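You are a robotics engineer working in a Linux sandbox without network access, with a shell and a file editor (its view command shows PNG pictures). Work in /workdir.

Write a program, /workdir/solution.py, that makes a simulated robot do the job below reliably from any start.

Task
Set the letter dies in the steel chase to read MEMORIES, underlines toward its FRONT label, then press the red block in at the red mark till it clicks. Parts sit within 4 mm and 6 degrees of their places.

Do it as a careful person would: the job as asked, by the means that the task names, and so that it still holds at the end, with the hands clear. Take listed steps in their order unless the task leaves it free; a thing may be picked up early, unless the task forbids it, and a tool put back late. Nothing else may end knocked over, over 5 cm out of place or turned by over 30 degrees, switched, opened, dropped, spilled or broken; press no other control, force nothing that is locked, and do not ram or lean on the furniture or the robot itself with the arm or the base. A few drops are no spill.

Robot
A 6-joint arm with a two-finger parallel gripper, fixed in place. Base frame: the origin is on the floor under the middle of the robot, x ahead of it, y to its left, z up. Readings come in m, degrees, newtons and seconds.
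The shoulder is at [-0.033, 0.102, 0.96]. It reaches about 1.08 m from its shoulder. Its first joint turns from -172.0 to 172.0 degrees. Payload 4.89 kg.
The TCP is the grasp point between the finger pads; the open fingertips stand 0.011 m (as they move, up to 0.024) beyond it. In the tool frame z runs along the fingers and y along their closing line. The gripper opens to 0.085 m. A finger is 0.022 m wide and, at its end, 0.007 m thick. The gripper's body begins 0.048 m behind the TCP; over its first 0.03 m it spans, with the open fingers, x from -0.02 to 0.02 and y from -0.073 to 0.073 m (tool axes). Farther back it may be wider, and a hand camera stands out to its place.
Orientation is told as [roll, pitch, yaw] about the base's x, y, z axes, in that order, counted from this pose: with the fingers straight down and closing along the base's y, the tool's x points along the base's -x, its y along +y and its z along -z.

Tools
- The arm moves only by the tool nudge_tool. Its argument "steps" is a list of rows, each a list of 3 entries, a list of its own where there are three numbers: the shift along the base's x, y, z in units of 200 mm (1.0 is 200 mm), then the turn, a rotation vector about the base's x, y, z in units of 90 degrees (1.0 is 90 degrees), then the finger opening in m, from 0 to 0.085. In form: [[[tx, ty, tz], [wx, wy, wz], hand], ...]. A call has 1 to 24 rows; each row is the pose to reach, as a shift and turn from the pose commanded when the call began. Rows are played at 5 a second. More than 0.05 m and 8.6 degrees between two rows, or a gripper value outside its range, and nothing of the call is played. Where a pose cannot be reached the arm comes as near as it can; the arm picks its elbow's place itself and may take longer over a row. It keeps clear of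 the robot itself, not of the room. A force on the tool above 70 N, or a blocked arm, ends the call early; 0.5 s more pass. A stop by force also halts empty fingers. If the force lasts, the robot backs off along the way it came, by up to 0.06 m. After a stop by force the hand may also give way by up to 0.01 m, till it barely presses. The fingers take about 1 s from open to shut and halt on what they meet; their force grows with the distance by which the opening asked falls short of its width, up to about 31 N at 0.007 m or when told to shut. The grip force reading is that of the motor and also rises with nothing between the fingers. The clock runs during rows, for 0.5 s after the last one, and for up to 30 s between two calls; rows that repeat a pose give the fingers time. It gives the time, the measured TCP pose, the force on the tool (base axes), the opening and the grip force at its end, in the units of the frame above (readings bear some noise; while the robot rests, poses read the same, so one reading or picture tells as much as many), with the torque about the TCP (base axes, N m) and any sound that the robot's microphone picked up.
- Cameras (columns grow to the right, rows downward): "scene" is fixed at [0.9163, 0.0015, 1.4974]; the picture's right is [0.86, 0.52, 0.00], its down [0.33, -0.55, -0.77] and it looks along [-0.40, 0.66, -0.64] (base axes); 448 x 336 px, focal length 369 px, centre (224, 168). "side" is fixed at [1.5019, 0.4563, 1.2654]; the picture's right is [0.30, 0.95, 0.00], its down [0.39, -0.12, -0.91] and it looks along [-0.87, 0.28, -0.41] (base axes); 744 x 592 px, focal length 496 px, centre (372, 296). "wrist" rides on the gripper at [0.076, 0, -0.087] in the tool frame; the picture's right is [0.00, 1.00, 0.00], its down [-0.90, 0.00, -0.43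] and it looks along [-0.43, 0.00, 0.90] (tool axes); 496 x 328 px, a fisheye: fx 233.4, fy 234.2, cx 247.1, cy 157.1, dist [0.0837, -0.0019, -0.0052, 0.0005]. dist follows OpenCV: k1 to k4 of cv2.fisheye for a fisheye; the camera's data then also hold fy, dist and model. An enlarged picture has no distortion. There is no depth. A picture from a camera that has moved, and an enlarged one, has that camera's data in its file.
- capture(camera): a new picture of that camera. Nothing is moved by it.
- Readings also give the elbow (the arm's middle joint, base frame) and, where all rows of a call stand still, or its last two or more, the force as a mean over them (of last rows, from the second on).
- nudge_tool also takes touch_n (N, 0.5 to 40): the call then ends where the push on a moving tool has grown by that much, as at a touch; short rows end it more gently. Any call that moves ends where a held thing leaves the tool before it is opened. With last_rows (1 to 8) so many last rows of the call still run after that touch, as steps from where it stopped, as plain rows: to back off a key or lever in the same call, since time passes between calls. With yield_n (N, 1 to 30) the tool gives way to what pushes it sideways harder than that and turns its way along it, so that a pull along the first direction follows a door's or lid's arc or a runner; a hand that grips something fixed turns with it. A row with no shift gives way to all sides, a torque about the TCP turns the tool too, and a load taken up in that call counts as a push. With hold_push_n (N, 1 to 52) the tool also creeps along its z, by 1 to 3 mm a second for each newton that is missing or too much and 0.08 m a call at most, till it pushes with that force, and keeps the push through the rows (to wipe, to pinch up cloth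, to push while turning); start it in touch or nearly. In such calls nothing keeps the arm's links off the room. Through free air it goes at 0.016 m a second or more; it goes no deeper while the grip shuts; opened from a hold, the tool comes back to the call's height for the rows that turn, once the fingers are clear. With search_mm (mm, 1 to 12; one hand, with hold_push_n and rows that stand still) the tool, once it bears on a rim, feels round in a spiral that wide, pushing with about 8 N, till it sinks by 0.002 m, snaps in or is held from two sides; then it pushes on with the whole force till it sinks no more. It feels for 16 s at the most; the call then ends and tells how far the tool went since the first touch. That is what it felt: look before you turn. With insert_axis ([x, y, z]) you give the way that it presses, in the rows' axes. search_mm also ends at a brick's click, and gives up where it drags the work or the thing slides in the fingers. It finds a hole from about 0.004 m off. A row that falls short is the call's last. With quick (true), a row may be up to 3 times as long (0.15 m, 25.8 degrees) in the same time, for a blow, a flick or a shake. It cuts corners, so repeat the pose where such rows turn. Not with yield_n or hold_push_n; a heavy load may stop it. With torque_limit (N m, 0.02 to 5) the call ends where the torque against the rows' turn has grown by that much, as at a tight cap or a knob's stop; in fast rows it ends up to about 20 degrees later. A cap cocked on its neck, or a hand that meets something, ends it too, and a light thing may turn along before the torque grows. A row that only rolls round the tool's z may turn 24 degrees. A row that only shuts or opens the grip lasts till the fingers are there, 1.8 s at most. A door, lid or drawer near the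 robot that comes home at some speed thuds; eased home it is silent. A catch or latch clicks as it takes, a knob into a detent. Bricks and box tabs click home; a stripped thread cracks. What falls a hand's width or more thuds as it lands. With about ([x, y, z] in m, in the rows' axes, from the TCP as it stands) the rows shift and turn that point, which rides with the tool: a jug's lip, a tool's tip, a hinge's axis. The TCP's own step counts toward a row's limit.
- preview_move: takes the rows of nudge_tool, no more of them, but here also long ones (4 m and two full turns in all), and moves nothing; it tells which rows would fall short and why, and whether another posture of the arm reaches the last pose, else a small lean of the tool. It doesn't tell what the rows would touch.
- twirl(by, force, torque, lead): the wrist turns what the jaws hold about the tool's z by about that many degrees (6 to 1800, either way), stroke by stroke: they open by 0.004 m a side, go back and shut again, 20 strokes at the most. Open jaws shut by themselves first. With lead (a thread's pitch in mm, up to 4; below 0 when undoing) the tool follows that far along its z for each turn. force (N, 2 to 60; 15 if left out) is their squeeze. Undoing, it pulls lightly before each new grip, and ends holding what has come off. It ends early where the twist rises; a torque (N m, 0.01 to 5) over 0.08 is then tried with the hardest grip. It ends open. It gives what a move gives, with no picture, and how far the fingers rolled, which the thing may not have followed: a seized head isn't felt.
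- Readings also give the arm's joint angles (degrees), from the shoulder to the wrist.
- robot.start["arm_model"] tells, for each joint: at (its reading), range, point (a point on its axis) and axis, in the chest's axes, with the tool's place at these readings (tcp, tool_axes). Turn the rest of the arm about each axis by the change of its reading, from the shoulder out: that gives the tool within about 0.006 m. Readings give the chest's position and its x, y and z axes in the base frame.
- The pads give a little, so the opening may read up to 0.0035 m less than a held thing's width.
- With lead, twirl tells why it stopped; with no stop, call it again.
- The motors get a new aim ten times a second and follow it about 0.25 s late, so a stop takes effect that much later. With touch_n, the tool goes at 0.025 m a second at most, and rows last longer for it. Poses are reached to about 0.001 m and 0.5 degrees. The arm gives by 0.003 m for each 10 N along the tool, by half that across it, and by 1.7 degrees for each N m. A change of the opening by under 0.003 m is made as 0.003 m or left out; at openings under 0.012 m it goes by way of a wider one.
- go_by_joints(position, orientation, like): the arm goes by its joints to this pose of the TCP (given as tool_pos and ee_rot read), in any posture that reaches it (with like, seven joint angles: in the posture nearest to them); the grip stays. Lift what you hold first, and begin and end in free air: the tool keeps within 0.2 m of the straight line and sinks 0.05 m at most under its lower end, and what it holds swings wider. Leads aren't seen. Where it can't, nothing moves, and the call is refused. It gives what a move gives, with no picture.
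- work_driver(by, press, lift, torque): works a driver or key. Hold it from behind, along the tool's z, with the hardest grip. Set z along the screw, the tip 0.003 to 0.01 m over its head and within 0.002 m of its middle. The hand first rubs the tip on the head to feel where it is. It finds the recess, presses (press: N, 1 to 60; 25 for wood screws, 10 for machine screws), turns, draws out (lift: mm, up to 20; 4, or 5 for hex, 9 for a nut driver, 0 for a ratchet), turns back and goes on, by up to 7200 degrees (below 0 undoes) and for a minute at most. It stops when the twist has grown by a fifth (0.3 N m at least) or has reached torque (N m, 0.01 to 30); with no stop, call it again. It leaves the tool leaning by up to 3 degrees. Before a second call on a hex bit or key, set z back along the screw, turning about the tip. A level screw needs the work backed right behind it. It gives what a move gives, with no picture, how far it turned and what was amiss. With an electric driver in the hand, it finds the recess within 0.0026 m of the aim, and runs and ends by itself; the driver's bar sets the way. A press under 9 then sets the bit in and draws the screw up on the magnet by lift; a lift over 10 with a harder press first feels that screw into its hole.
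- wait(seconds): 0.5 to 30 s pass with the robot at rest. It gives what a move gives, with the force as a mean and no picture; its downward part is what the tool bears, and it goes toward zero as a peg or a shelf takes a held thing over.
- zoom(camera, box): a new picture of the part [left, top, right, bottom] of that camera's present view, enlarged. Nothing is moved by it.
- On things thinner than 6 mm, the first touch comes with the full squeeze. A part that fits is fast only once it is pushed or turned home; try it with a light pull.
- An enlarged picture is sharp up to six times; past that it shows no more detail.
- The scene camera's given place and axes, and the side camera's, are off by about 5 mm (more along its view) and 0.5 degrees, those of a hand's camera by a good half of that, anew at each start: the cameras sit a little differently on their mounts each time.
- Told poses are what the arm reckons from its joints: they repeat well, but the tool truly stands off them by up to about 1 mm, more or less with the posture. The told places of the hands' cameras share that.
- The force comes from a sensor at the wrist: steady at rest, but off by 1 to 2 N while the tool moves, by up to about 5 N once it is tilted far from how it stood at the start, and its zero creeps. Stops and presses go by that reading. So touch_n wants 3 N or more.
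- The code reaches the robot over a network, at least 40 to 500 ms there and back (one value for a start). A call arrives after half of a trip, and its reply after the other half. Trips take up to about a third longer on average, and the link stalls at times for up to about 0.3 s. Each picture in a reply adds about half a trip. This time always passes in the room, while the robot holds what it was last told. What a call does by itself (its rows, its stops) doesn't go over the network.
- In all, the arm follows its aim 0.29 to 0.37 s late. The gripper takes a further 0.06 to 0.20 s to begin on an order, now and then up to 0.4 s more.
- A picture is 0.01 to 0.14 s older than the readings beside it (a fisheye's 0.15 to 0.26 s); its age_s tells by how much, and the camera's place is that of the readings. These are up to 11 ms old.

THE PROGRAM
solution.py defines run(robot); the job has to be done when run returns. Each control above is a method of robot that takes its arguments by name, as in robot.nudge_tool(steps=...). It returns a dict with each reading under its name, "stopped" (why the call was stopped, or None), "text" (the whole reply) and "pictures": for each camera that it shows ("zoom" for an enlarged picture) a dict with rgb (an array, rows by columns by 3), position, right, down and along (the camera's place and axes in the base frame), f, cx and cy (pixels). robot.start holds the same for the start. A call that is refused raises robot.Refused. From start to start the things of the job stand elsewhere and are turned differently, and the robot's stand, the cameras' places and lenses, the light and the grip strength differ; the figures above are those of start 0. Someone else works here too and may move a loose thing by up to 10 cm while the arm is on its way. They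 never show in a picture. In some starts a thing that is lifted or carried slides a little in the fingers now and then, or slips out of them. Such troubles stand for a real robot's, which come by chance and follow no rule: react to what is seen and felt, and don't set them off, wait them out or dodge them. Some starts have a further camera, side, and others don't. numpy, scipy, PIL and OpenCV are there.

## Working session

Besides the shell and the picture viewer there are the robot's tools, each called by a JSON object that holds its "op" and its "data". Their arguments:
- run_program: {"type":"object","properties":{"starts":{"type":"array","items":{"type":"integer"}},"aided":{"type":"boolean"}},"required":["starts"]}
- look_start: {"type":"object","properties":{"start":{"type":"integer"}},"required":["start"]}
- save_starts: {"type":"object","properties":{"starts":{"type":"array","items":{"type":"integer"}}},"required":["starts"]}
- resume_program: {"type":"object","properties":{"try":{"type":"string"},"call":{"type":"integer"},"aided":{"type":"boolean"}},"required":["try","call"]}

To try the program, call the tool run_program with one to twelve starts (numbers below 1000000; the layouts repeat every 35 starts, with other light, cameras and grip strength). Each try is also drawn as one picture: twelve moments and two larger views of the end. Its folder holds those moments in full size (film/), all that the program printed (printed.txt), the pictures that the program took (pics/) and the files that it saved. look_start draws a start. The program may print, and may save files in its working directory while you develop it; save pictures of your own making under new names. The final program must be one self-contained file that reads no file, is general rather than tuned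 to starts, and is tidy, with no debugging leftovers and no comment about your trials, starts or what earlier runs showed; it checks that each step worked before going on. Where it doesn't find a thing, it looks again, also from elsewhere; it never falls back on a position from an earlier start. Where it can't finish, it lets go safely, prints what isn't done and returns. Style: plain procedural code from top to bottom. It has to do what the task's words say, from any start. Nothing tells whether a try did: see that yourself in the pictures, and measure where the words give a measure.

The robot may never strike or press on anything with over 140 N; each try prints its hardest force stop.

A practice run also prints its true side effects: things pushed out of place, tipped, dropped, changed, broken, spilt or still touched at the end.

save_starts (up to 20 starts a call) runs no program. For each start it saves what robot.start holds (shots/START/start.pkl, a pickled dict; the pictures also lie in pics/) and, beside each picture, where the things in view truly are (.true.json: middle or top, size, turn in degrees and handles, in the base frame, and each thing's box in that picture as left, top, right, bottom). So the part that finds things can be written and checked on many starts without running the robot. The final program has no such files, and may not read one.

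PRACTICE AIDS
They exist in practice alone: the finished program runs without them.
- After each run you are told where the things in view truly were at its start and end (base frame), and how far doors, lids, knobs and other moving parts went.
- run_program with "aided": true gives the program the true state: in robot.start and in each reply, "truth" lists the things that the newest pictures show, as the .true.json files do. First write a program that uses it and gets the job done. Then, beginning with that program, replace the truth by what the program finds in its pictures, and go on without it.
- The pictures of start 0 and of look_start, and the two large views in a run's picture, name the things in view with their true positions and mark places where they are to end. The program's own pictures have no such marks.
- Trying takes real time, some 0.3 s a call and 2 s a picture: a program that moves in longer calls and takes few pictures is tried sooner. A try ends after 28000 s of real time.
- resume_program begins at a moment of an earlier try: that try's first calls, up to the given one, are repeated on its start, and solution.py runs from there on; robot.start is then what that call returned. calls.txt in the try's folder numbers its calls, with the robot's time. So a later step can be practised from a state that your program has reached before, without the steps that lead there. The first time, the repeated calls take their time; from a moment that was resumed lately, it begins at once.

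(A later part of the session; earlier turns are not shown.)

{"op": "run_program", "data": {"starts": [1073,1109,1146,1182,1218,1255,1291,1327,1364,1379,1429,1436], "aided": false}}

```text
start 1073: the program ran to its end; ended at 370 s after 186 calls; force stops 0; side effects: none; picture: runs/020_start1073/film.png
truly, at the start (base frame, m): steel chase middle [0.712, 0.509, 0.769], turned -52.0 degrees; letter die middle [0.643, 0.347, 0.773], turned -43.0 degrees; letter die middle [0.611, 0.62, 0.773], turned 128.0 degrees; letter die middle [0.522, 0.686, 0.773], turned -19.0 degrees; letter die middle [0.642, 0.46, 0.773], turned 75.0 degrees; letter die middle [0.549, 0.574, 0.773], turned -84.0 degrees; letter die middle [0.702, 0.412, 0.773], turned -90.0 degrees; letter die middle [0.579, 0.384, 0.773], turned 116.0 degrees; letter die middle [0.52, 0.522, 0.773], turned -37.0 degrees; locking block middle [0.747, 0.333, 0.773], turned -31.0 degrees
truly, at the end (base frame, m): steel chase middle [0.712, 0.509, 0.769], turned -52.0 degrees; letter die middle [0.672, 0.56, 0.781], turned -52.0 degrees; letter die middle [0.682, 0.547, 0.781], turned -52.0 degrees; letter die middle [0.692, 0.535, 0.781], turned -52.0 degrees; letter die middle [0.702, 0.522, 0.781], turned -52.0 degrees; letter die middle [0.711, 0.51, 0.781], turned -52.0 degrees; letter die middle [0.721, 0.497, 0.781], turned -52.0 degrees; letter die middle [0.731, 0.484, 0.781], turned -52.0 degrees; letter die middle [0.741, 0.472, 0.781], turned -52.0 degrees; locking block middle [0.751, 0.457, 0.781], turned -52.0 degrees; card tag middle [0.908, 0.725, 0.761], turned -47.0 degrees; card tag middle [0.964, 0.675, 0.761], turned -42.0 degrees; card tag middle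 [0.858, 0.782, 0.761], turned -41.0 degrees; tulle piece middle [0.783, 0.871, 0.763], its own corners [[0.712, 0.877, 0.76], [0.793, 0.807, 0.76], [0.852, 0.864, 0.76], [0.77, 0.935, 0.76]], 100% lying open; large tulle bow middle [1.078, 0.393, 0.956], its own corners [[1.112, 0.346, 0.947], [1.068, 0.401, 0.978], [1.055, 0.411, 0.924], [1.044, 0.435, 0.932]], 33% lying open; window frame middle [0.499, 0.847, 0.761], turned -48.0 degrees
truly, parts that move: album cover turns from 0 (shut) to 255 (open) degrees: 24.8 at the start, 24.8 to 24.8 on the way, 24.8 at the end; striped album page turns from 0 (shut) to 255 (open) degrees: 9.3 at the start, 9.3 to 9.3 on the way, 9.3 at the end; flowered album page turns from 0 (shut) to 255 (open) degrees: 9.6 at the start, 9.6 to 9.6 on the way, 9.6 at the end; dotted album page turns from 0 (shut) to 255 (open) degrees: 2.8 at the start, 2.8 to 2.8 on the way, 2.8 at the end
Looking again, as the fingers missed the I.
Done: the chase reads MEMORIES and the red block has clicked in.

start 1109: the program ran to its end; ended at 523 s after 233 calls; force stops 0; side effects: none; picture: runs/020_start1109/film.png
truly, at the start (base frame, m): steel chase middle [0.764, 0.408, 0.769], turned -62.0 degrees; letter die middle [0.712, 0.242, 0.773], turned 17.0 degrees; letter die middle [0.656, 0.348, 0.773], turned -50.0 degrees; letter die middle [0.573, 0.495, 0.773], turned -9.0 degrees; letter die middle [0.689, 0.381, 0.773], turned 33.0 degrees; letter die middle [0.654, 0.416, 0.773], turned -80.0 degrees; letter die middle [0.731, 0.292, 0.773], turned -164.0 degrees; letter die middle [0.609, 0.391, 0.773], turned 75.0 degrees; letter die middle [0.596, 0.535, 0.773], turned 11.0 degrees; locking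 block middle [0.797, 0.244, 0.768], turned -84.0 degrees
truly, at the end (base frame, m): steel chase middle [0.764, 0.408, 0.769], turned -62.0 degrees; letter die middle [0.733, 0.466, 0.781], turned -62.0 degrees; letter die middle [0.741, 0.452, 0.781], turned -62.0 degrees; letter die middle [0.748, 0.437, 0.781], turned -62.0 degrees; letter die middle [0.756, 0.424, 0.781], turned -62.0 degrees; letter die middle [0.764, 0.409, 0.781], turned -62.0 degrees; letter die middle [0.771, 0.395, 0.781], turned -62.0 degrees; letter die middle [0.779, 0.381, 0.781], turned -62.0 degrees; letter die middle [0.786, 0.367, 0.781], turned -62.0 degrees; locking block middle [0.795, 0.351, 0.781], turned 118.0 degrees; card tag middle [1.027, 0.585, 0.761], turned -54.0 degrees; card tag middle [0.983, 0.648, 0.761], turned -48.0 degrees; card tag middle [1.077, 0.529, 0.761], turned -49.0 degrees; window frame middle [0.634, 0.752, 0.761], turned -55.0 degrees; tulle piece middle [0.918, 0.744, 0.763], its own corners [[0.848, 0.758, 0.76], [0.922, 0.679, 0.76], [0.986, 0.73, 0.76], [0.913, 0.809, 0.76]], 100% lying open; window backing middle [0.719, 0.819, 0.761], turned -50.0 degrees
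truly, parts that move: album cover turns from 0 (shut) to 255 (open) degrees: 24.8 at the start, 24.8 to 24.8 on the way, 24.8 at the end; striped album page turns from 0 (shut) to 255 (open) degrees: 9.3 at the start, 9.3 to 9.3 on the way, 9.3 at the end; flowered album page turns from 0 (shut) to 255 (open) degrees: 9.6 at the start, 9.6 to 9.6 on the way, 9.6 at the end
Looking again, as the red block didn't click.
Done: the chase reads MEMORIES and the red block has clicked in.

start 1146: the program ran to its end; ended at 355 s after 185 calls; force stops 0; side effects: none; picture: runs/020_start1146/film.png
truly, at the start (base frame, m): steel chase middle [0.67, 0.479, 0.769], turned -67.0 degrees; letter die middle [0.605, 0.305, 0.773], turned -51.0 degrees; letter die middle [0.661, 0.326, 0.773], turned 108.0 degrees; letter die middle [0.48, 0.534, 0.773], turned -77.0 degrees; letter die middle [0.629, 0.361, 0.773], turned 33.0 degrees; letter die middle [0.476, 0.445, 0.773], turned -74.0 degrees; letter die middle [0.634, 0.237, 0.773], turned -20.0 degrees; letter die middle [0.535, 0.42, 0.773], turned -7.0 degrees; letter die middle [0.552, 0.548, 0.773], turned 5.0 degrees; locking block middle [0.718, 0.252, 0.768], turned -46.0 degrees
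truly, at the end (base frame, m): steel chase middle [0.67, 0.479, 0.769], turned -67.0 degrees; letter die middle [0.644, 0.539, 0.781], turned -67.0 degrees; letter die middle [0.682, 0.451, 0.781], turned -67.0 degrees; letter die middle [0.657, 0.51, 0.781], turned -67.0 degrees; letter die middle [0.663, 0.495, 0.781], turned -67.0 degrees; letter die middle [0.669, 0.48, 0.781], turned -67.0 degrees; letter die middle [0.675, 0.465, 0.781], turned -67.0 degrees; letter die middle [0.65, 0.524, 0.781], turned -67.0 degrees; letter die middle [0.688, 0.436, 0.781], turned -66.0 degrees; locking block middle [0.695, 0.42, 0.781], turned 114.0 degrees; card tag middle [0.871, 0.701, 0.761], turned -44.0 degrees; card tag middle [0.918, 0.641, 0.761], turned -50.0 degrees; card tag middle [0.971, 0.588, 0.761], turned -45.0 degrees; window frame middle [0.516, 0.785, 0.761], turned -51.0 degrees; tulle piece middle [0.8, 0.794, 0.763], its own corners [[0.729, 0.803, 0.76], [0.807, 0.729, 0.76], [0.868, 0.783, 0.76], [0.791, 0.858, 0.76]], 100% lying open; window backing middle [0.596, 0.857, 0.761], turned -46.0 degrees
truly, parts that move: large tulle bow knot turns from 0 (shut) to 188 (open) degrees: 0 at the start, 0 to 0 on the way, 0 at the end; album cover turns from 0 (shut) to 255 (open) degrees: 24.8 at the start, 24.8 to 24.8 on the way, 24.8 at the end; striped album page turns from 0 (shut) to 255 (open) degrees: 9.3 at the start, 9.3 to 9.3 on the way, 9.3 at the end; flowered album page turns from 0 (shut) to 255 (open) degrees: 9.6 at the start, 9.6 to 9.6 on the way, 9.6 at the end; small tulle bow knot turns from 0 (shut) to 188 (open) degrees: -0 at the start, -0 to -0 on the way, -0 at the end; dotted album page turns from 0 (shut) to 255 (open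) degrees: 2.8 at the start, 2.8 to 2.8 on the way, 2.8 at the end
Done: the chase reads MEMORIES and the red block has clicked in.

start 1182: the program ran to its end; ended at 938 s after 404 calls; force stops 0; side effects: none; picture: runs/020_start1182/film.png
truly, at the start (base frame, m): steel chase middle [0.568, 0.681, 0.769], turned -54.0 degrees; letter die middle [0.527, 0.492, 0.773], turned -12.0 degrees; letter die middle [0.494, 0.621, 0.773], turned -70.0 degrees; letter die middle [0.351, 0.776, 0.773], turned 93.0 degrees; letter die middle [0.527, 0.594, 0.773], turned 3.0 degrees; letter die middle [0.435, 0.614, 0.773], turned -15.0 degrees; letter die middle [0.679, 0.612, 0.773], turned 67.0 degrees; letter die middle [0.577, 0.556, 0.773], turned 120.0 degrees; letter die middle [0.428, 0.758, 0.773], turned -138.0 degrees; locking block middle [0.692, 0.518, 0.768], turned 10.0 degrees
truly, at the end (base frame, m): steel chase middle [0.568, 0.681, 0.769], turned -54.0 degrees; letter die middle [0.549, 0.708, 0.781], turned -54.0 degrees; letter die middle [0.539, 0.721, 0.781], turned -54.0 degrees; letter die middle [0.53, 0.734, 0.781], turned -54.0 degrees; letter die middle [0.558, 0.695, 0.781], turned -54.0 degrees; letter die middle [0.568, 0.682, 0.781], turned -54.0 degrees; letter die middle [0.577, 0.669, 0.781], turned -54.0 degrees; letter die middle [0.586, 0.656, 0.781], turned -54.0 degrees; letter die middle [0.596, 0.643, 0.781], turned -54.0 degrees; locking block middle [0.606, 0.629, 0.781], turned -54.0 degrees; card tag middle [0.778, 0.894, 0.761], turned -42.0 degrees; card tag middle [0.723, 0.947, 0.761], turned -36.0 degrees; card tag middle [0.838, 0.849, 0.761], turned -37.0 degrees; window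 frame middle [0.36, 0.979, 0.761], turned -43.0 degrees; tulle piece middle [0.64, 1.029, 0.763], its own corners [[0.569, 1.028, 0.76], [0.656, 0.965, 0.76], [0.709, 1.028, 0.76], [0.622, 1.09, 0.76]], 100% lying open; window backing middle [0.429, 1.061, 0.761], turned -38.0 degrees
truly, parts that move: large tulle bow knot turns from 0 (shut) to 188 (open) degrees: 0 at the start, 0 to 0 on the way, 0 at the end; album cover turns from 0 (shut) to 255 (open) degrees: 24.8 at the start, 24.8 to 24.8 on the way, 24.8 at the end; striped album page turns from 0 (shut) to 255 (open) degrees: 9.3 at the start, 9.3 to 9.3 on the way, 9.3 at the end; flowered album page turns from 0 (shut) to 255 (open) degrees: 9.6 at the start, 9.6 to 9.6 on the way, 9.6 at the end; dotted album page turns from 0 (shut) to 255 (open) degrees: 2.8 at the start, 2.8 to 2.8 on the way, 2.8 at the end
Looking again, as a part has slipped out of the fingers.
Looking again, as the fingers missed the M.
Looking again, as a part has slipped out of the fingers.
Looking again, as a part has slipped out of the fingers.
Looking again, as a part has slipped out of the fingers.
Done: the chase reads MEMORIES and the red block has clicked in.

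start 1218: the program ran to its end; ended at 386 s after 187 calls; force stops 0; side effects: none; picture: runs/020_start1218/film.png
truly, at the start (base frame, m): steel chase middle [0.66, 0.572, 0.769], turned -32.0 degrees; letter die middle [0.633, 0.396, 0.773], turned -50.0 degrees; letter die middle [0.546, 0.49, 0.773], turned 19.0 degrees; letter die middle [0.476, 0.526, 0.773], turned -36.0 degrees; letter die middle [0.577, 0.531, 0.773], turned 60.0 degrees; letter die middle [0.436, 0.557, 0.773], turned 130.0 degrees; letter die middle [0.656, 0.438, 0.773], turned -97.0 degrees; letter die middle [0.614, 0.459, 0.773], turned -56.0 degrees; letter die middle [0.514, 0.68, 0.773], turned -26.0 degrees; locking block middle [0.771, 0.407, 0.773], turned -49.0 degrees
truly, at the end (base frame, m): steel chase middle [0.66, 0.573, 0.769], turned -32.0 degrees; letter die middle [0.605, 0.607, 0.781], turned -32.0 degrees; letter die middle [0.686, 0.556, 0.781], turned -32.0 degrees; letter die middle [0.631, 0.59, 0.781], turned -32.0 degrees; letter die middle [0.645, 0.581, 0.781], turned -32.0 degrees; letter die middle [0.659, 0.573, 0.781], turned -32.0 degrees; letter die middle [0.672, 0.564, 0.781], turned -32.0 degrees; letter die middle [0.618, 0.598, 0.781], turned -32.0 degrees; letter die middle [0.7, 0.548, 0.781], turned -32.0 degrees; locking block middle [0.715, 0.539, 0.781], turned -32.0 degrees; card tag middle [0.891, 0.781, 0.761], turned -44.0 degrees; card tag middle [0.838, 0.836, 0.761], turned -38.0 degrees; card tag middle [0.949, 0.733, 0.761], turned -39.0 degrees; window frame middle [0.476, 0.883, 0.761], turned -45.0 degrees; tulle piece middle [0.758, 0.921, 0.763], its own corners [[0.687, 0.923, 0.76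], [0.772, 0.857, 0.76], [0.827, 0.918, 0.76], [0.743, 0.984, 0.76]], 100% lying open; window backing middle [0.549, 0.963, 0.761], turned -40.0 degrees
truly, parts that move: album cover turns from 0 (shut) to 255 (open) degrees: 24.8 at the start, 24.8 to 24.8 on the way, 24.8 at the end; striped album page turns from 0 (shut) to 255 (open) degrees: 9.3 at the start, 9.3 to 9.3 on the way, 9.3 at the end; flowered album page turns from 0 (shut) to 255 (open) degrees: 9.6 at the start, 9.6 to 9.6 on the way, 9.6 at the end; dotted album page turns from 0 (shut) to 255 (open) degrees: 2.8 at the start, 2.8 to 2.8 on the way, 2.8 at the end
Looking again, as the E is no longer where it was.
Done: the chase reads MEMORIES and the red block has clicked in.

start 1255: the program ran to its end; ended at 471 s after 203 calls; force stops 0; side effects: none; picture: runs/020_start1255/film.png
truly, at the start (base frame, m): steel chase middle [0.751, 0.503, 0.769], turned -57.0 degrees; letter die middle [0.707, 0.426, 0.773], turned 59.0 degrees; letter die middle [0.611, 0.508, 0.773], turned -49.0 degrees; letter die middle [0.526, 0.484, 0.773], turned -47.0 degrees; letter die middle [0.673, 0.403, 0.773], turned 3.0 degrees; letter die middle [0.667, 0.477, 0.773], turned -25.0 degrees; letter die middle [0.728, 0.282, 0.773], turned -134.0 degrees; letter die middle [0.694, 0.316, 0.773], turned 136.0 degrees; letter die middle [0.589, 0.595, 0.773], turned -7.0 degrees; locking block middle [0.781, 0.354, 0.773], turned -13.0 degrees
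truly, at the end (base frame, m): steel chase middle [0.751, 0.503, 0.769], turned -57.0 degrees; letter die middle [0.715, 0.558, 0.781], turned -57.0 degrees; letter die middle [0.768, 0.478, 0.781], turned -57.0 degrees; letter die middle [0.733, 0.531, 0.781], turned -57.0 degrees; letter die middle [0.742, 0.518, 0.781], turned -57.0 degrees; letter die middle [0.751, 0.504, 0.781], turned -57.0 degrees; letter die middle [0.76, 0.491, 0.781], turned -57.0 degrees; letter die middle [0.724, 0.545, 0.781], turned -57.0 degrees; letter die middle [0.777, 0.464, 0.781], turned -57.0 degrees; locking block middle [0.786, 0.449, 0.781], turned -57.0 degrees; card tag middle [0.975, 0.681, 0.761], turned -53.0 degrees; card tag middle [0.931, 0.743, 0.761], turned -47.0 degrees; card tag middle [1.025, 0.626, 0.761], turned -48.0 degrees; tulle piece middle [0.865, 0.839, 0.763], its own corners [[0.794, 0.852, 0.76], [0.869, 0.774, 0.76], [0.933, 0.826, 0.76], [0.859, 0.903, 0.76]], 100% lying open; window frame middle [0.58, 0.843, 0.761], turned -54.0 degrees; large tulle bow middle [1.111, 0.334, 0.956], its own corners [[1.14, 0.284, 0.947], [1.102, 0.343, 0.978], [1.09, 0.354, 0.924], [1.082, 0.379, 0.932]], 33% lying open
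truly, parts that move: album cover turns from 0 (shut) to 255 (open) degrees: 24.8 at the start, 24.8 to 24.8 on the way, 24.8 at the end; striped album page turns from 0 (shut) to 255 (open) degrees: 9.3 at the start, 9.3 to 9.3 on the way, 9.3 at the end; flowered album page turns from 0 (shut) to 255 (open) degrees: 9.6 at the start, 9.6 to 9.6 on the way, 9.6 at the end; dotted album page turns from 0 (shut) to 255 (open) degrees: 2.8 at the start, 2.8 to 2.8 on the way, 2.8 at the end
Looking again, as a part has slipped out of the fingers.
Done: the chase reads MEMORIES and the red block has clicked in.

start 1291: the program ran to its end; ended at 415 s after 194 calls; force stops 0; side effects: none; picture: runs/020_start1291/film.png
truly, at the start (base frame, m): steel chase middle [0.761, 0.425, 0.769], turned -46.0 degrees; letter die middle [0.859, 0.256, 0.773], turned 147.0 degrees; letter die middle [0.673, 0.516, 0.773], turned -74.0 degrees; letter die middle [0.523, 0.39, 0.773], turned -83.0 degrees; letter die middle [0.71, 0.382, 0.773], turned 15.0 degrees; letter die middle [0.648, 0.413, 0.773], turned 98.0 degrees; letter die middle [0.746, 0.31, 0.773], turned -157.0 degrees; letter die middle [0.592, 0.371, 0.773], turned -36.0 degrees; letter die middle [0.604, 0.594, 0.773], turned -115.0 degrees; locking block middle [0.798, 0.228, 0.773], turned -25.0 degrees
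truly, at the end (base frame, m): steel chase middle [0.761, 0.425, 0.769], turned -46.0 degrees; letter die middle [0.716, 0.471, 0.781], turned -46.0 degrees; letter die middle [0.727, 0.46, 0.781], turned -46.0 degrees; letter die middle [0.738, 0.448, 0.781], turned -46.0 degrees; letter die middle [0.749, 0.437, 0.781], turned -46.0 degrees; letter die middle [0.761, 0.426, 0.781], turned -46.0 degrees; letter die middle [0.771, 0.414, 0.781], turned -46.0 degrees; letter die middle [0.782, 0.402, 0.781], turned -46.0 degrees; letter die middle [0.793, 0.391, 0.781], turned -46.0 degrees; locking block middle [0.806, 0.378, 0.781], turned -47.0 degrees; card tag middle [0.962, 0.624, 0.761], turned -48.0 degrees; card tag middle [0.913, 0.682, 0.761], turned -42.0 degrees; card tag middle [1.017, 0.573, 0.761], turned -43.0 degrees; tulle piece middle [0.839, 0.772, 0.763], its own corners [[0.768, 0.779, 0.76], [0.848, 0.708, 0.76], [0.908, 0.764, 0.76], [0.827, 0.836, 0.76]], 100% lying open; window frame middle [0.555, 0.752, 0.761], turned -49.0 degrees; large tulle bow middle [1.127, 0.29, 0.956], its own corners [[1.16, 0.242, 0.947], [1.117, 0.298, 0.978], [1.104, 0.308, 0.924], [1.094, 0.332, 0.932]], 33% lying open
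truly, parts that move: album cover turns from 0 (shut) to 255 (open) degrees: 24.8 at the start, 24.8 to 24.8 on the way, 24.8 at the end; striped album page turns from 0 (shut) to 255 (open) degrees: 9.3 at the start, 9.3 to 9.3 on the way, 9.3 at the end; flowered album page turns from 0 (shut) to 255 (open) degrees: 9.6 at the start, 9.6 to 9.6 on the way, 9.6 at the end; dotted album page turns from 0 (shut) to 255 (open) degrees: 2.8 at the start, 2.8 to 2.8 on the way, 2.8 at the end
Looking again, as a part has slipped out of the fingers.
Done: the chase reads MEMORIES and the red block has clicked in.

start 1327: the program ran to its end; ended at 632 s after 300 calls; force stops 0; side effects: none; picture: runs/020_start1327/film.png
truly, at the start (base frame, m): steel chase middle [0.77, 0.48, 0.769], turned -37.0 degrees; letter die middle [0.707, 0.349, 0.773], turned 17.0 degrees; letter die middle [0.688, 0.574, 0.773], turned -44.0 degrees; letter die middle [0.628, 0.688, 0.773], turned -39.0 degrees; letter die middle [0.676, 0.459, 0.773], turned 52.0 degrees; letter die middle [0.629, 0.429, 0.773], turned 13.0 degrees; letter die middle [0.791, 0.359, 0.773], turned 85.0 degrees; letter die middle [0.597, 0.453, 0.773], turned 141.0 degrees; letter die middle [0.665, 0.651, 0.773], turned 58.0 degrees; locking block middle [0.906, 0.344, 0.768], turned 153.0 degrees
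truly, at the end (base frame, m): steel chase middle [0.77, 0.48, 0.769], turned -37.0 degrees; letter die middle [0.718, 0.519, 0.781], turned -37.0 degrees; letter die middle [0.731, 0.509, 0.781], turned -37.0 degrees; letter die middle [0.743, 0.499, 0.781], turned -37.0 degrees; letter die middle [0.756, 0.49, 0.781], turned -37.0 degrees; letter die middle [0.769, 0.48, 0.781], turned -37.0 degrees; letter die middle [0.782, 0.471, 0.781], turned -37.0 degrees; letter die middle [0.794, 0.461, 0.781], turned -37.0 degrees; letter die middle [0.807, 0.452, 0.781], turned -37.0 degrees; locking block middle [0.822, 0.441, 0.781], turned 143.0 degrees; card tag middle [0.993, 0.725, 0.761], turned -46.0 degrees; card tag middle [0.942, 0.781, 0.761], turned -40.0 degrees; card tag middle [1.05, 0.676, 0.761], turned -41.0 degrees; window frame middle [0.581, 0.836, 0.761], turned -47.0 degrees; tulle piece middle [0.864, 0.868, 0.763], its own corners [[0.792, 0.872, 0.76], [0.876, 0.804, 0.76], [0.933, 0.863, 0.76], [0.85, 0.931, 0.76]], 100% lying open; large tulle bow middle [1.171, 0.397, 0.956], its own corners [[1.206, 0.351, 0.947], [1.161, 0.405, 0.978], [1.147, 0.414, 0.924], [1.137, 0.438, 0.932]], 33% lying open
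truly, parts that move: large tulle bow knot turns from 0 (shut) to 188 (open) degrees: 0 at the start, 0 to 0 on the way, 0 at the end; album cover turns from 0 (shut) to 255 (open) degrees: 24.8 at the start, 24.8 to 24.8 on the way, 24.8 at the end; striped album page turns from 0 (shut) to 255 (open) degrees: 9.3 at the start, 9.3 to 9.3 on the way, 9.3 at the end; flowered album page turns from 0 (shut) to 255 (open) degrees: 9.6 at the start, 9.6 to 9.6 on the way, 9.6 at the end; dotted album page turns from 0 (shut) to 255 (open) degrees: 2.8 at the start, 2.8 to 2.8 on the way, 2.8 at the end
Looking again, as the fallen die is no longer where it was.
Looking again, as the fingers missed the O.
Done: the chase reads MEMORIES and the red block has clicked in.

start 1364: the program ran to its end; ended at 492 s after 217 calls; force stops 0; side effects: none; picture: runs/020_start1364/film.png
truly, at the start (base frame, m): steel chase middle [0.579, 0.618, 0.769], turned -31.0 degrees; letter die middle [0.528, 0.441, 0.773], turned -19.0 degrees; letter die middle [0.497, 0.509, 0.773], turned -71.0 degrees; letter die middle [0.389, 0.531, 0.773], turned -11.0 degrees; letter die middle [0.455, 0.536, 0.773], turned -133.0 degrees; letter die middle [0.542, 0.549, 0.773], turned 128.0 degrees; letter die middle [0.724, 0.439, 0.773], turned 94.0 degrees; letter die middle [0.455, 0.601, 0.773], turned 119.0 degrees; letter die middle [0.415, 0.684, 0.773], turned -35.0 degrees; locking block middle [0.624, 0.438, 0.768], turned -124.0 degrees
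truly, at the end (base frame, m): steel chase middle [0.578, 0.618, 0.769], turned -31.0 degrees; letter die middle [0.522, 0.651, 0.781], turned -31.0 degrees; letter die middle [0.605, 0.603, 0.781], turned -31.0 degrees; letter die middle [0.55, 0.635, 0.781], turned -31.0 degrees; letter die middle [0.564, 0.627, 0.781], turned -31.0 degrees; letter die middle [0.578, 0.619, 0.781], turned -31.0 degrees; letter die middle [0.591, 0.61, 0.781], turned -31.0 degrees; letter die middle [0.536, 0.643, 0.781], turned -31.0 degrees; letter die middle [0.619, 0.594, 0.781], turned -31.0 degrees; locking block middle [0.634, 0.585, 0.781], turned 149.0 degrees; card tag middle [0.787, 0.809, 0.761], turned -42.0 degrees; card tag middle [0.732, 0.861, 0.761], turned -36.0 degrees; card tag middle [0.847, 0.764, 0.761], turned -37.0 degrees; tulle piece middle [0.648, 0.942, 0.763], its own corners [[0.577, 0.941, 0.76], [0.665, 0.879, 0.76], [0.717, 0.942, 0.76], [0.63, 1.004, 0.76]], 100% lying open; window frame middle [0.368, 0.892, 0.761], turned -43.0 degrees; window backing middle [0.437, 0.975, 0.761], turned -38.0 degrees
truly, parts that move: large tulle bow knot turns from 0 (shut) to 188 (open) degrees: 0 at the start, 0 to 0 on the way, 0 at the end; album cover turns from 0 (shut) to 255 (open) degrees: 24.8 at the start, 24.8 to 24.8 on the way, 24.8 at the end; striped album page turns from 0 (shut) to 255 (open) degrees: 9.3 at the start, 9.3 to 9.3 on the way, 9.3 at the end; flowered album page turns from 0 (shut) to 255 (open) degrees: 9.6 at the start, 9.6 to 9.6 on the way, 9.6 at the end; dotted album page turns from 0 (shut) to 255 (open) degrees: 2.8 at the start, 2.8 to 2.8 on the way, 2.8 at the end
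Looking again, as the fingers missed the R.
Done: the chase reads MEMORIES and the red block has clicked in.

start 1379: the program ran to its end; ended at 519 s after 248 calls; force stops 0; side effects: none; picture: runs/020_start1379/film.png
truly, at the start (base frame, m): steel chase middle [0.786, 0.649, 0.769], turned -48.0 degrees; letter die middle [0.771, 0.44, 0.773], turned -47.0 degrees; letter die middle [0.743, 0.584, 0.773], turned -103.0 degrees; letter die middle [0.658, 0.606, 0.773], turned -46.0 degrees; letter die middle [0.692, 0.652, 0.773], turned 79.0 degrees; letter die middle [0.561, 0.612, 0.773], turned 115.0 degrees; letter die middle [0.651, 0.48, 0.773], turned -135.0 degrees; letter die middle [0.628, 0.541, 0.773], turned 56.0 degrees; letter die middle [0.579, 0.663, 0.773], turned 4.0 degrees; locking block middle [0.726, 0.487, 0.768], turned 71.0 degrees
truly, at the end (base frame, m): steel chase middle [0.786, 0.649, 0.769], turned -48.0 degrees; letter die middle [0.764, 0.673, 0.781], turned -48.0 degrees; letter die middle [0.753, 0.685, 0.781], turned -48.0 degrees; letter die middle [0.743, 0.697, 0.781], turned -48.0 degrees; letter die middle [0.775, 0.662, 0.781], turned -48.0 degrees; letter die middle [0.786, 0.65, 0.781], turned -48.0 degrees; letter die middle [0.796, 0.638, 0.781], turned -48.0 degrees; letter die middle [0.807, 0.626, 0.781], turned -48.0 degrees; letter die middle [0.817, 0.614, 0.781], turned -48.0 degrees; locking block middle [0.829, 0.6, 0.781], turned 131.0 degrees; card tag middle [1.016, 0.808, 0.761], turned -52.0 degrees; card tag middle [0.971, 0.87, 0.761], turned -46.0 degrees; card tag middle [1.067, 0.753, 0.761], turned -47.0 degrees; window frame middle [0.62, 0.967,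 0.761], turned -53.0 degrees; tulle piece middle [0.904, 0.965, 0.763], its own corners [[0.834, 0.977, 0.76], [0.909, 0.9, 0.76], [0.972, 0.952, 0.76], [0.898, 1.03, 0.76]], 100% lying open; window backing middle [0.703, 1.036, 0.761], turned -48.0 degrees
truly, parts that move: album cover turns from 0 (shut) to 255 (open) degrees: 24.8 at the start, 24.8 to 24.8 on the way, 24.8 at the end; large tulle bow knot turns from 0 (shut) to 188 (open) degrees: 0 at the start, 0 to 0 on the way, 0 at the end; striped album page turns from 0 (shut) to 255 (open) degrees: 9.3 at the start, 9.3 to 9.3 on the way, 9.3 at the end; flowered album page turns from 0 (shut) to 255 (open) degrees: 9.6 at the start, 9.6 to 9.6 on the way, 9.6 at the end
Done: the chase reads MEMORIES and the red block has clicked in.

start 1429: the program ran to its end; ended at 585 s after 233 calls; force stops 0; side effects: none; picture: runs/020_start1429/film.png
truly, at the start (base frame, m): steel chase middle [0.722, 0.47, 0.769], turned 146.0 degrees; letter die middle [0.678, 0.245, 0.773], turned -99.0 degrees; letter die middle [0.622, 0.437, 0.773], turned 99.0 degrees; letter die middle [0.497, 0.514, 0.773], turned -66.0 degrees; letter die middle [0.638, 0.361, 0.773], turned 10.0 degrees; letter die middle [0.589, 0.408, 0.773], turned -80.0 degrees; letter die middle [0.612, 0.268, 0.773], turned -128.0 degrees; letter die middle [0.718, 0.303, 0.773], turned 136.0 degrees; letter die middle [0.598, 0.599, 0.773], turned -41.0 degrees; locking block middle [0.795, 0.282, 0.768], turned 84.0 degrees
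truly, at the end (base frame, m): steel chase middle [0.722, 0.47, 0.769], turned 146.0 degrees; letter die middle [0.75, 0.451, 0.781], turned 146.0 degrees; letter die middle [0.763, 0.442, 0.781], turned 146.0 degrees; letter die middle [0.776, 0.433, 0.781], turned 146.0 degrees; letter die middle [0.736, 0.46, 0.781], turned 146.0 degrees; letter die middle [0.723, 0.469, 0.781], turned 146.0 degrees; letter die middle [0.71, 0.478, 0.781], turned 146.0 degrees; letter die middle [0.697, 0.487, 0.781], turned 146.0 degrees; letter die middle [0.683, 0.496, 0.781], turned 146.0 degrees; locking block middle [0.669, 0.506, 0.781], turned -34.0 degrees; card tag middle [0.948, 0.644, 0.761], turned -50.0 degrees; card tag middle [0.901, 0.704, 0.761], turned -44.0 degrees; card tag middle [1.001, 0.591, 0.761], turned -45.0 degrees; tulle piece middle [0.83, 0.797, 0.763], its own corners [[0.759, 0.806, 0.76], [0.837, 0.732, 0.76], [0.899, 0.786, 0.76], [0.821, 0.861, 0.76]], 100% lying open; window frame middle [0.546, 0.788, 0.761], turned -51.0 degrees; window backing middle [0.626, 0.86, 0.761], turned -46.0 degrees
truly, parts that move: large tulle bow knot turns from 0 (shut) to 188 (open) degrees: 0 at the start, 0 to 0 on the way, 0 at the end; album cover turns from 0 (shut) to 255 (open) degrees: 24.8 at the start, 24.8 to 24.8 on the way, 24.8 at the end; striped album page turns from 0 (shut) to 255 (open) degrees: 9.3 at the start, 9.3 to 9.3 on the way, 9.3 at the end; flowered album page turns from 0 (shut) to 255 (open) degrees: 9.6 at the start, 9.6 to 9.6 on the way, 9.6 at the end; dotted album page turns from 0 (shut) to 255 (open) degrees: 2.8 at the start, 2.8 to 2.8 on the way, 2.8 at the end
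Looking again, as a part has slipped out of the fingers.
Looking again, as a part has slipped out of the fingers.
Done: the chase reads MEMORIES and the red block has clicked in.

start 1436: the program ran to its end; ended at 467 s after 224 calls; force stops 0; side effects: none; picture: runs/020_start1436/film.png
truly, at the start (base frame, m): steel chase middle [0.768, 0.544, 0.769], turned -40.0 degrees; letter die middle [0.831, 0.419, 0.773], turned -55.0 degrees; letter die middle [0.657, 0.458, 0.773], turned -73.0 degrees; letter die middle [0.615, 0.672, 0.773], turned -44.0 degrees; letter die middle [0.811, 0.385, 0.773], turned 59.0 degrees; letter die middle [0.634, 0.56, 0.773], turned 58.0 degrees; letter die middle [0.876, 0.468, 0.773], turned -130.0 degrees; letter die middle [0.608, 0.481, 0.773], turned 156.0 degrees; letter die middle [0.627, 0.626, 0.773], turned 5.0 degrees; locking block middle [0.739, 0.436, 0.768], turned -43.0 degrees
truly, at the end (base frame, m): steel chase middle [0.768, 0.544, 0.769], turned -40.0 degrees; letter die middle [0.718, 0.587, 0.781], turned -40.0 degrees; letter die middle [0.73, 0.576, 0.781], turned -40.0 degrees; letter die middle [0.743, 0.566, 0.781], turned -40.0 degrees; letter die middle [0.754, 0.555, 0.781], turned -40.0 degrees; letter die middle [0.767, 0.545, 0.781], turned -40.0 degrees; letter die middle [0.779, 0.535, 0.781], turned -40.0 degrees; letter die middle [0.791, 0.524, 0.781], turned -40.0 degrees; letter die middle [0.804, 0.514, 0.781], turned -40.0 degrees; locking block middle [0.817, 0.502, 0.781], turned 140.0 degrees; card tag middle [0.986, 0.777, 0.761], turned -44.0 degrees; card tag middle [1.033, 0.717, 0.761], turned -50.0 degrees; window frame middle [0.631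, 0.86, 0.761], turned -51.0 degrees; card tag middle [1.086, 0.664, 0.761], turned -45.0 degrees; tulle piece middle [0.916, 0.87, 0.763], its own corners [[0.845, 0.879, 0.76], [0.923, 0.805, 0.76], [0.984, 0.859, 0.76], [0.906, 0.933, 0.76]], 100% lying open; window backing middle [0.712, 0.932, 0.761], turned -46.0 degrees
truly, parts that move: large tulle bow knot turns from 0 (shut) to 188 (open) degrees: 0 at the start, 0 to 0 on the way, 0 at the end; album cover turns from 0 (shut) to 255 (open) degrees: 24.8 at the start, 24.8 to 24.8 on the way, 24.8 at the end; striped album page turns from 0 (shut) to 255 (open) degrees: 9.3 at the start, 9.3 to 9.3 on the way, 9.3 at the end
Looking again, as the red block didn't click.
Done: the chase reads MEMORIES and the red block has clicked in.
```

```bash
cd /workdir && ls runs/020_start1109 runs/020_start1109/film && ls runs/020_start1109/pics | tail -12 && tail -60 runs/020_start1109/calls.txt | cut -c1-260
```

```text
runs/020_start1109:
calls.txt
film
film.png
pics
printed.txt
solution.py

runs/020_start1109/film:
00_0s.png
01_31s.png
02_61s.png
03_79s.png
04_107s.png
05_137s.png
06_180s.png
07_227s.png
08_284s.png
09_338s.png
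10_429s.png
11_523s.png
258_zoom.json
258_zoom.png
260_zoom.json
260_zoom.png
262_zoom.json
262_zoom.png
270_zoom.json
270_zoom.png
272_zoom.json
272_zoom.png
274_zoom.json
274_zoom.png
174 374.1 s nudge_tool
175 374.4 s zoom
176 379.4 s nudge_tool
177 381.5 s nudge_tool
178 382.8 s nudge_tool
179 384.1 s nudge_tool
180 389.1 s nudge_tool
181 391.2 s nudge_tool
182 391.5 s zoom
183 394.5 s nudge_tool
184 394.7 s zoom
185 397.6 s nudge_tool
186 397.9 s zoom
187 406.0 s nudge_tool
188 408.3 s nudge_tool
189 410.1 s nudge_tool
190 415.1 s nudge_tool
191 416.4 s nudge_tool
192 416.7 s zoom
193 420.0 s nudge_tool
194 423.1 s nudge_tool
195 424.4 s nudge_tool
196 425.8 s nudge_tool
197 426.9 s nudge_tool
198 428.8 s nudge_tool
199 432.2 s nudge_tool
200 435.1 s nudge_tool
201 438.3 s nudge_tool
202 441.2 s nudge_tool
203 444.1 s nudge_tool
204 446.4 s nudge_tool
205 447.7 s nudge_tool
206 451.2 s nudge_tool
207 451.5 s zoom
208 455.3 s nudge_tool
209 455.5 s zoom
210 461.1 s nudge_tool
211 461.3 s zoom
212 472.2 s nudge_tool
213 473.7 s nudge_tool
214 474.0 s zoom
215 477.5 s nudge_tool
216 477.8 s zoom
217 480.7 s nudge_tool
218 481.0 s zoom
219 483.9 s nudge_tool
220 484.1 s zoom
221 487.7 s nudge_tool
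222 487.9 s zoom
223 497.1 s nudge_tool
224 500.6 s nudge_tool
225 503.5 s nudge_tool
226 506.4 s nudge_tool
227 508.6 s nudge_tool
228 512.4 s nudge_tool
229 512.6 s zoom
230 516.5 s nudge_tool
231 516.8 s zoom
232 522.4 s nudge_tool
233 522.7 s zoom
```

```bash
cd /workdir && tail -50 runs/020_start1436/calls.txt | cut -c1-260
```

```text
175 355.4 s nudge_tool
176 355.4 s zoom
177 358.0 s nudge_tool
178 358.1 s zoom
179 364.0 s nudge_tool
180 366.1 s nudge_tool
181 367.4 s nudge_tool
182 369.4 s nudge_tool
183 369.5 s zoom
184 372.2 s nudge_tool
185 375.1 s nudge_tool
186 376.2 s nudge_tool
187 377.4 s nudge_tool
188 378.3 s nudge_tool
189 380.1 s nudge_tool
190 383.2 s nudge_tool
191 385.9 s nudge_tool
192 388.7 s nudge_tool
193 391.4 s nudge_tool
194 394.2 s nudge_tool
195 396.1 s nudge_tool
196 397.2 s nudge_tool
197 400.6 s nudge_tool
198 400.7 s zoom
199 404.5 s nudge_tool
200 404.6 s zoom
201 410.1 s nudge_tool
202 410.2 s zoom
203 421.2 s nudge_tool
204 422.3 s nudge_tool
205 422.4 s zoom
206 425.7 s nudge_tool
207 425.8 s zoom
208 428.4 s nudge_tool
209 428.5 s zoom
210 431.1 s nudge_tool
211 431.2 s zoom
212 434.4 s nudge_tool
213 434.5 s zoom
214 443.4 s nudge_tool
215 446.6 s nudge_tool
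216 449.3 s nudge_tool
217 452.0 s nudge_tool
218 454.0 s nudge_tool
219 457.5 s nudge_tool
220 457.6 s zoom
221 461.2 s nudge_tool
222 461.2 s zoom
223 466.6 s nudge_tool
224 466.7 s zoom
```

View /workdir/runs/020_start1109/film.png

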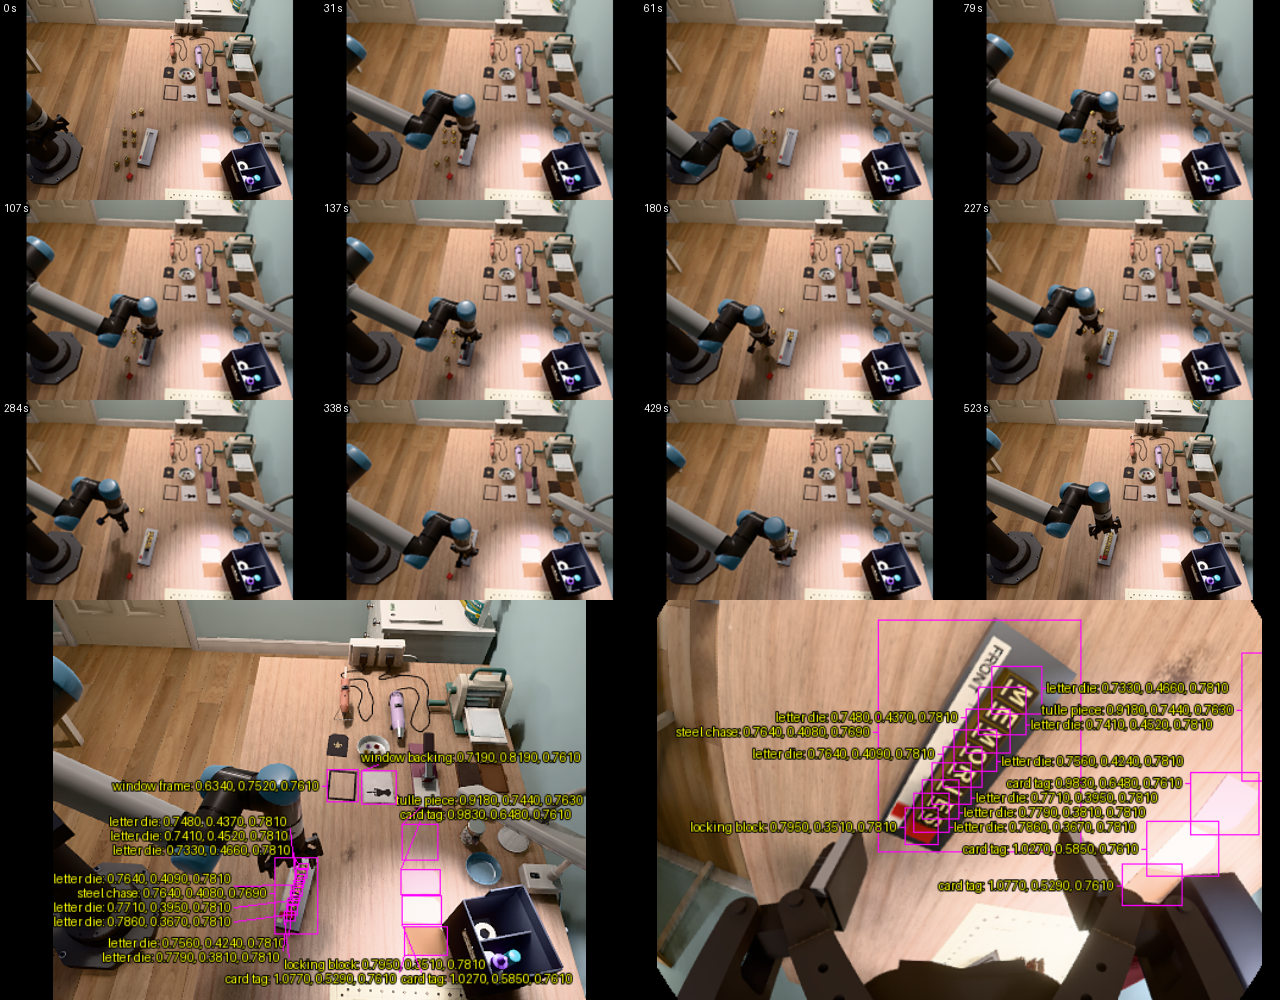

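```bash
cd /workdir && cp solution.py final_020.py && python - <<'E'
import glob,cv2,numpy as np
ims=[]
for d in sorted(glob.glob('runs/020_*')):
    fs=sorted(glob.glob(d+'/pics/*_zoom.png'),key=lambda f:int(f.split('/')[-1].split('_')[0]))
    im=cv2.resize(cv2.imread(fs[-3]),(420,420),interpolation=cv2.INTER_AREA)
    cv2.putText(im,d[-4:],(6,24),0,0.8,(255,255,255),2)
    ims.append(im)
cv2.imwrite('ends020.jpg',np.vstack([np.hstack(ims[i:i+4]) for i in (0,4,8)]),[1,90])
E
for d in runs/020_*; do cmp $d/solution.py solution.py; done
```

```text
(no output)
```

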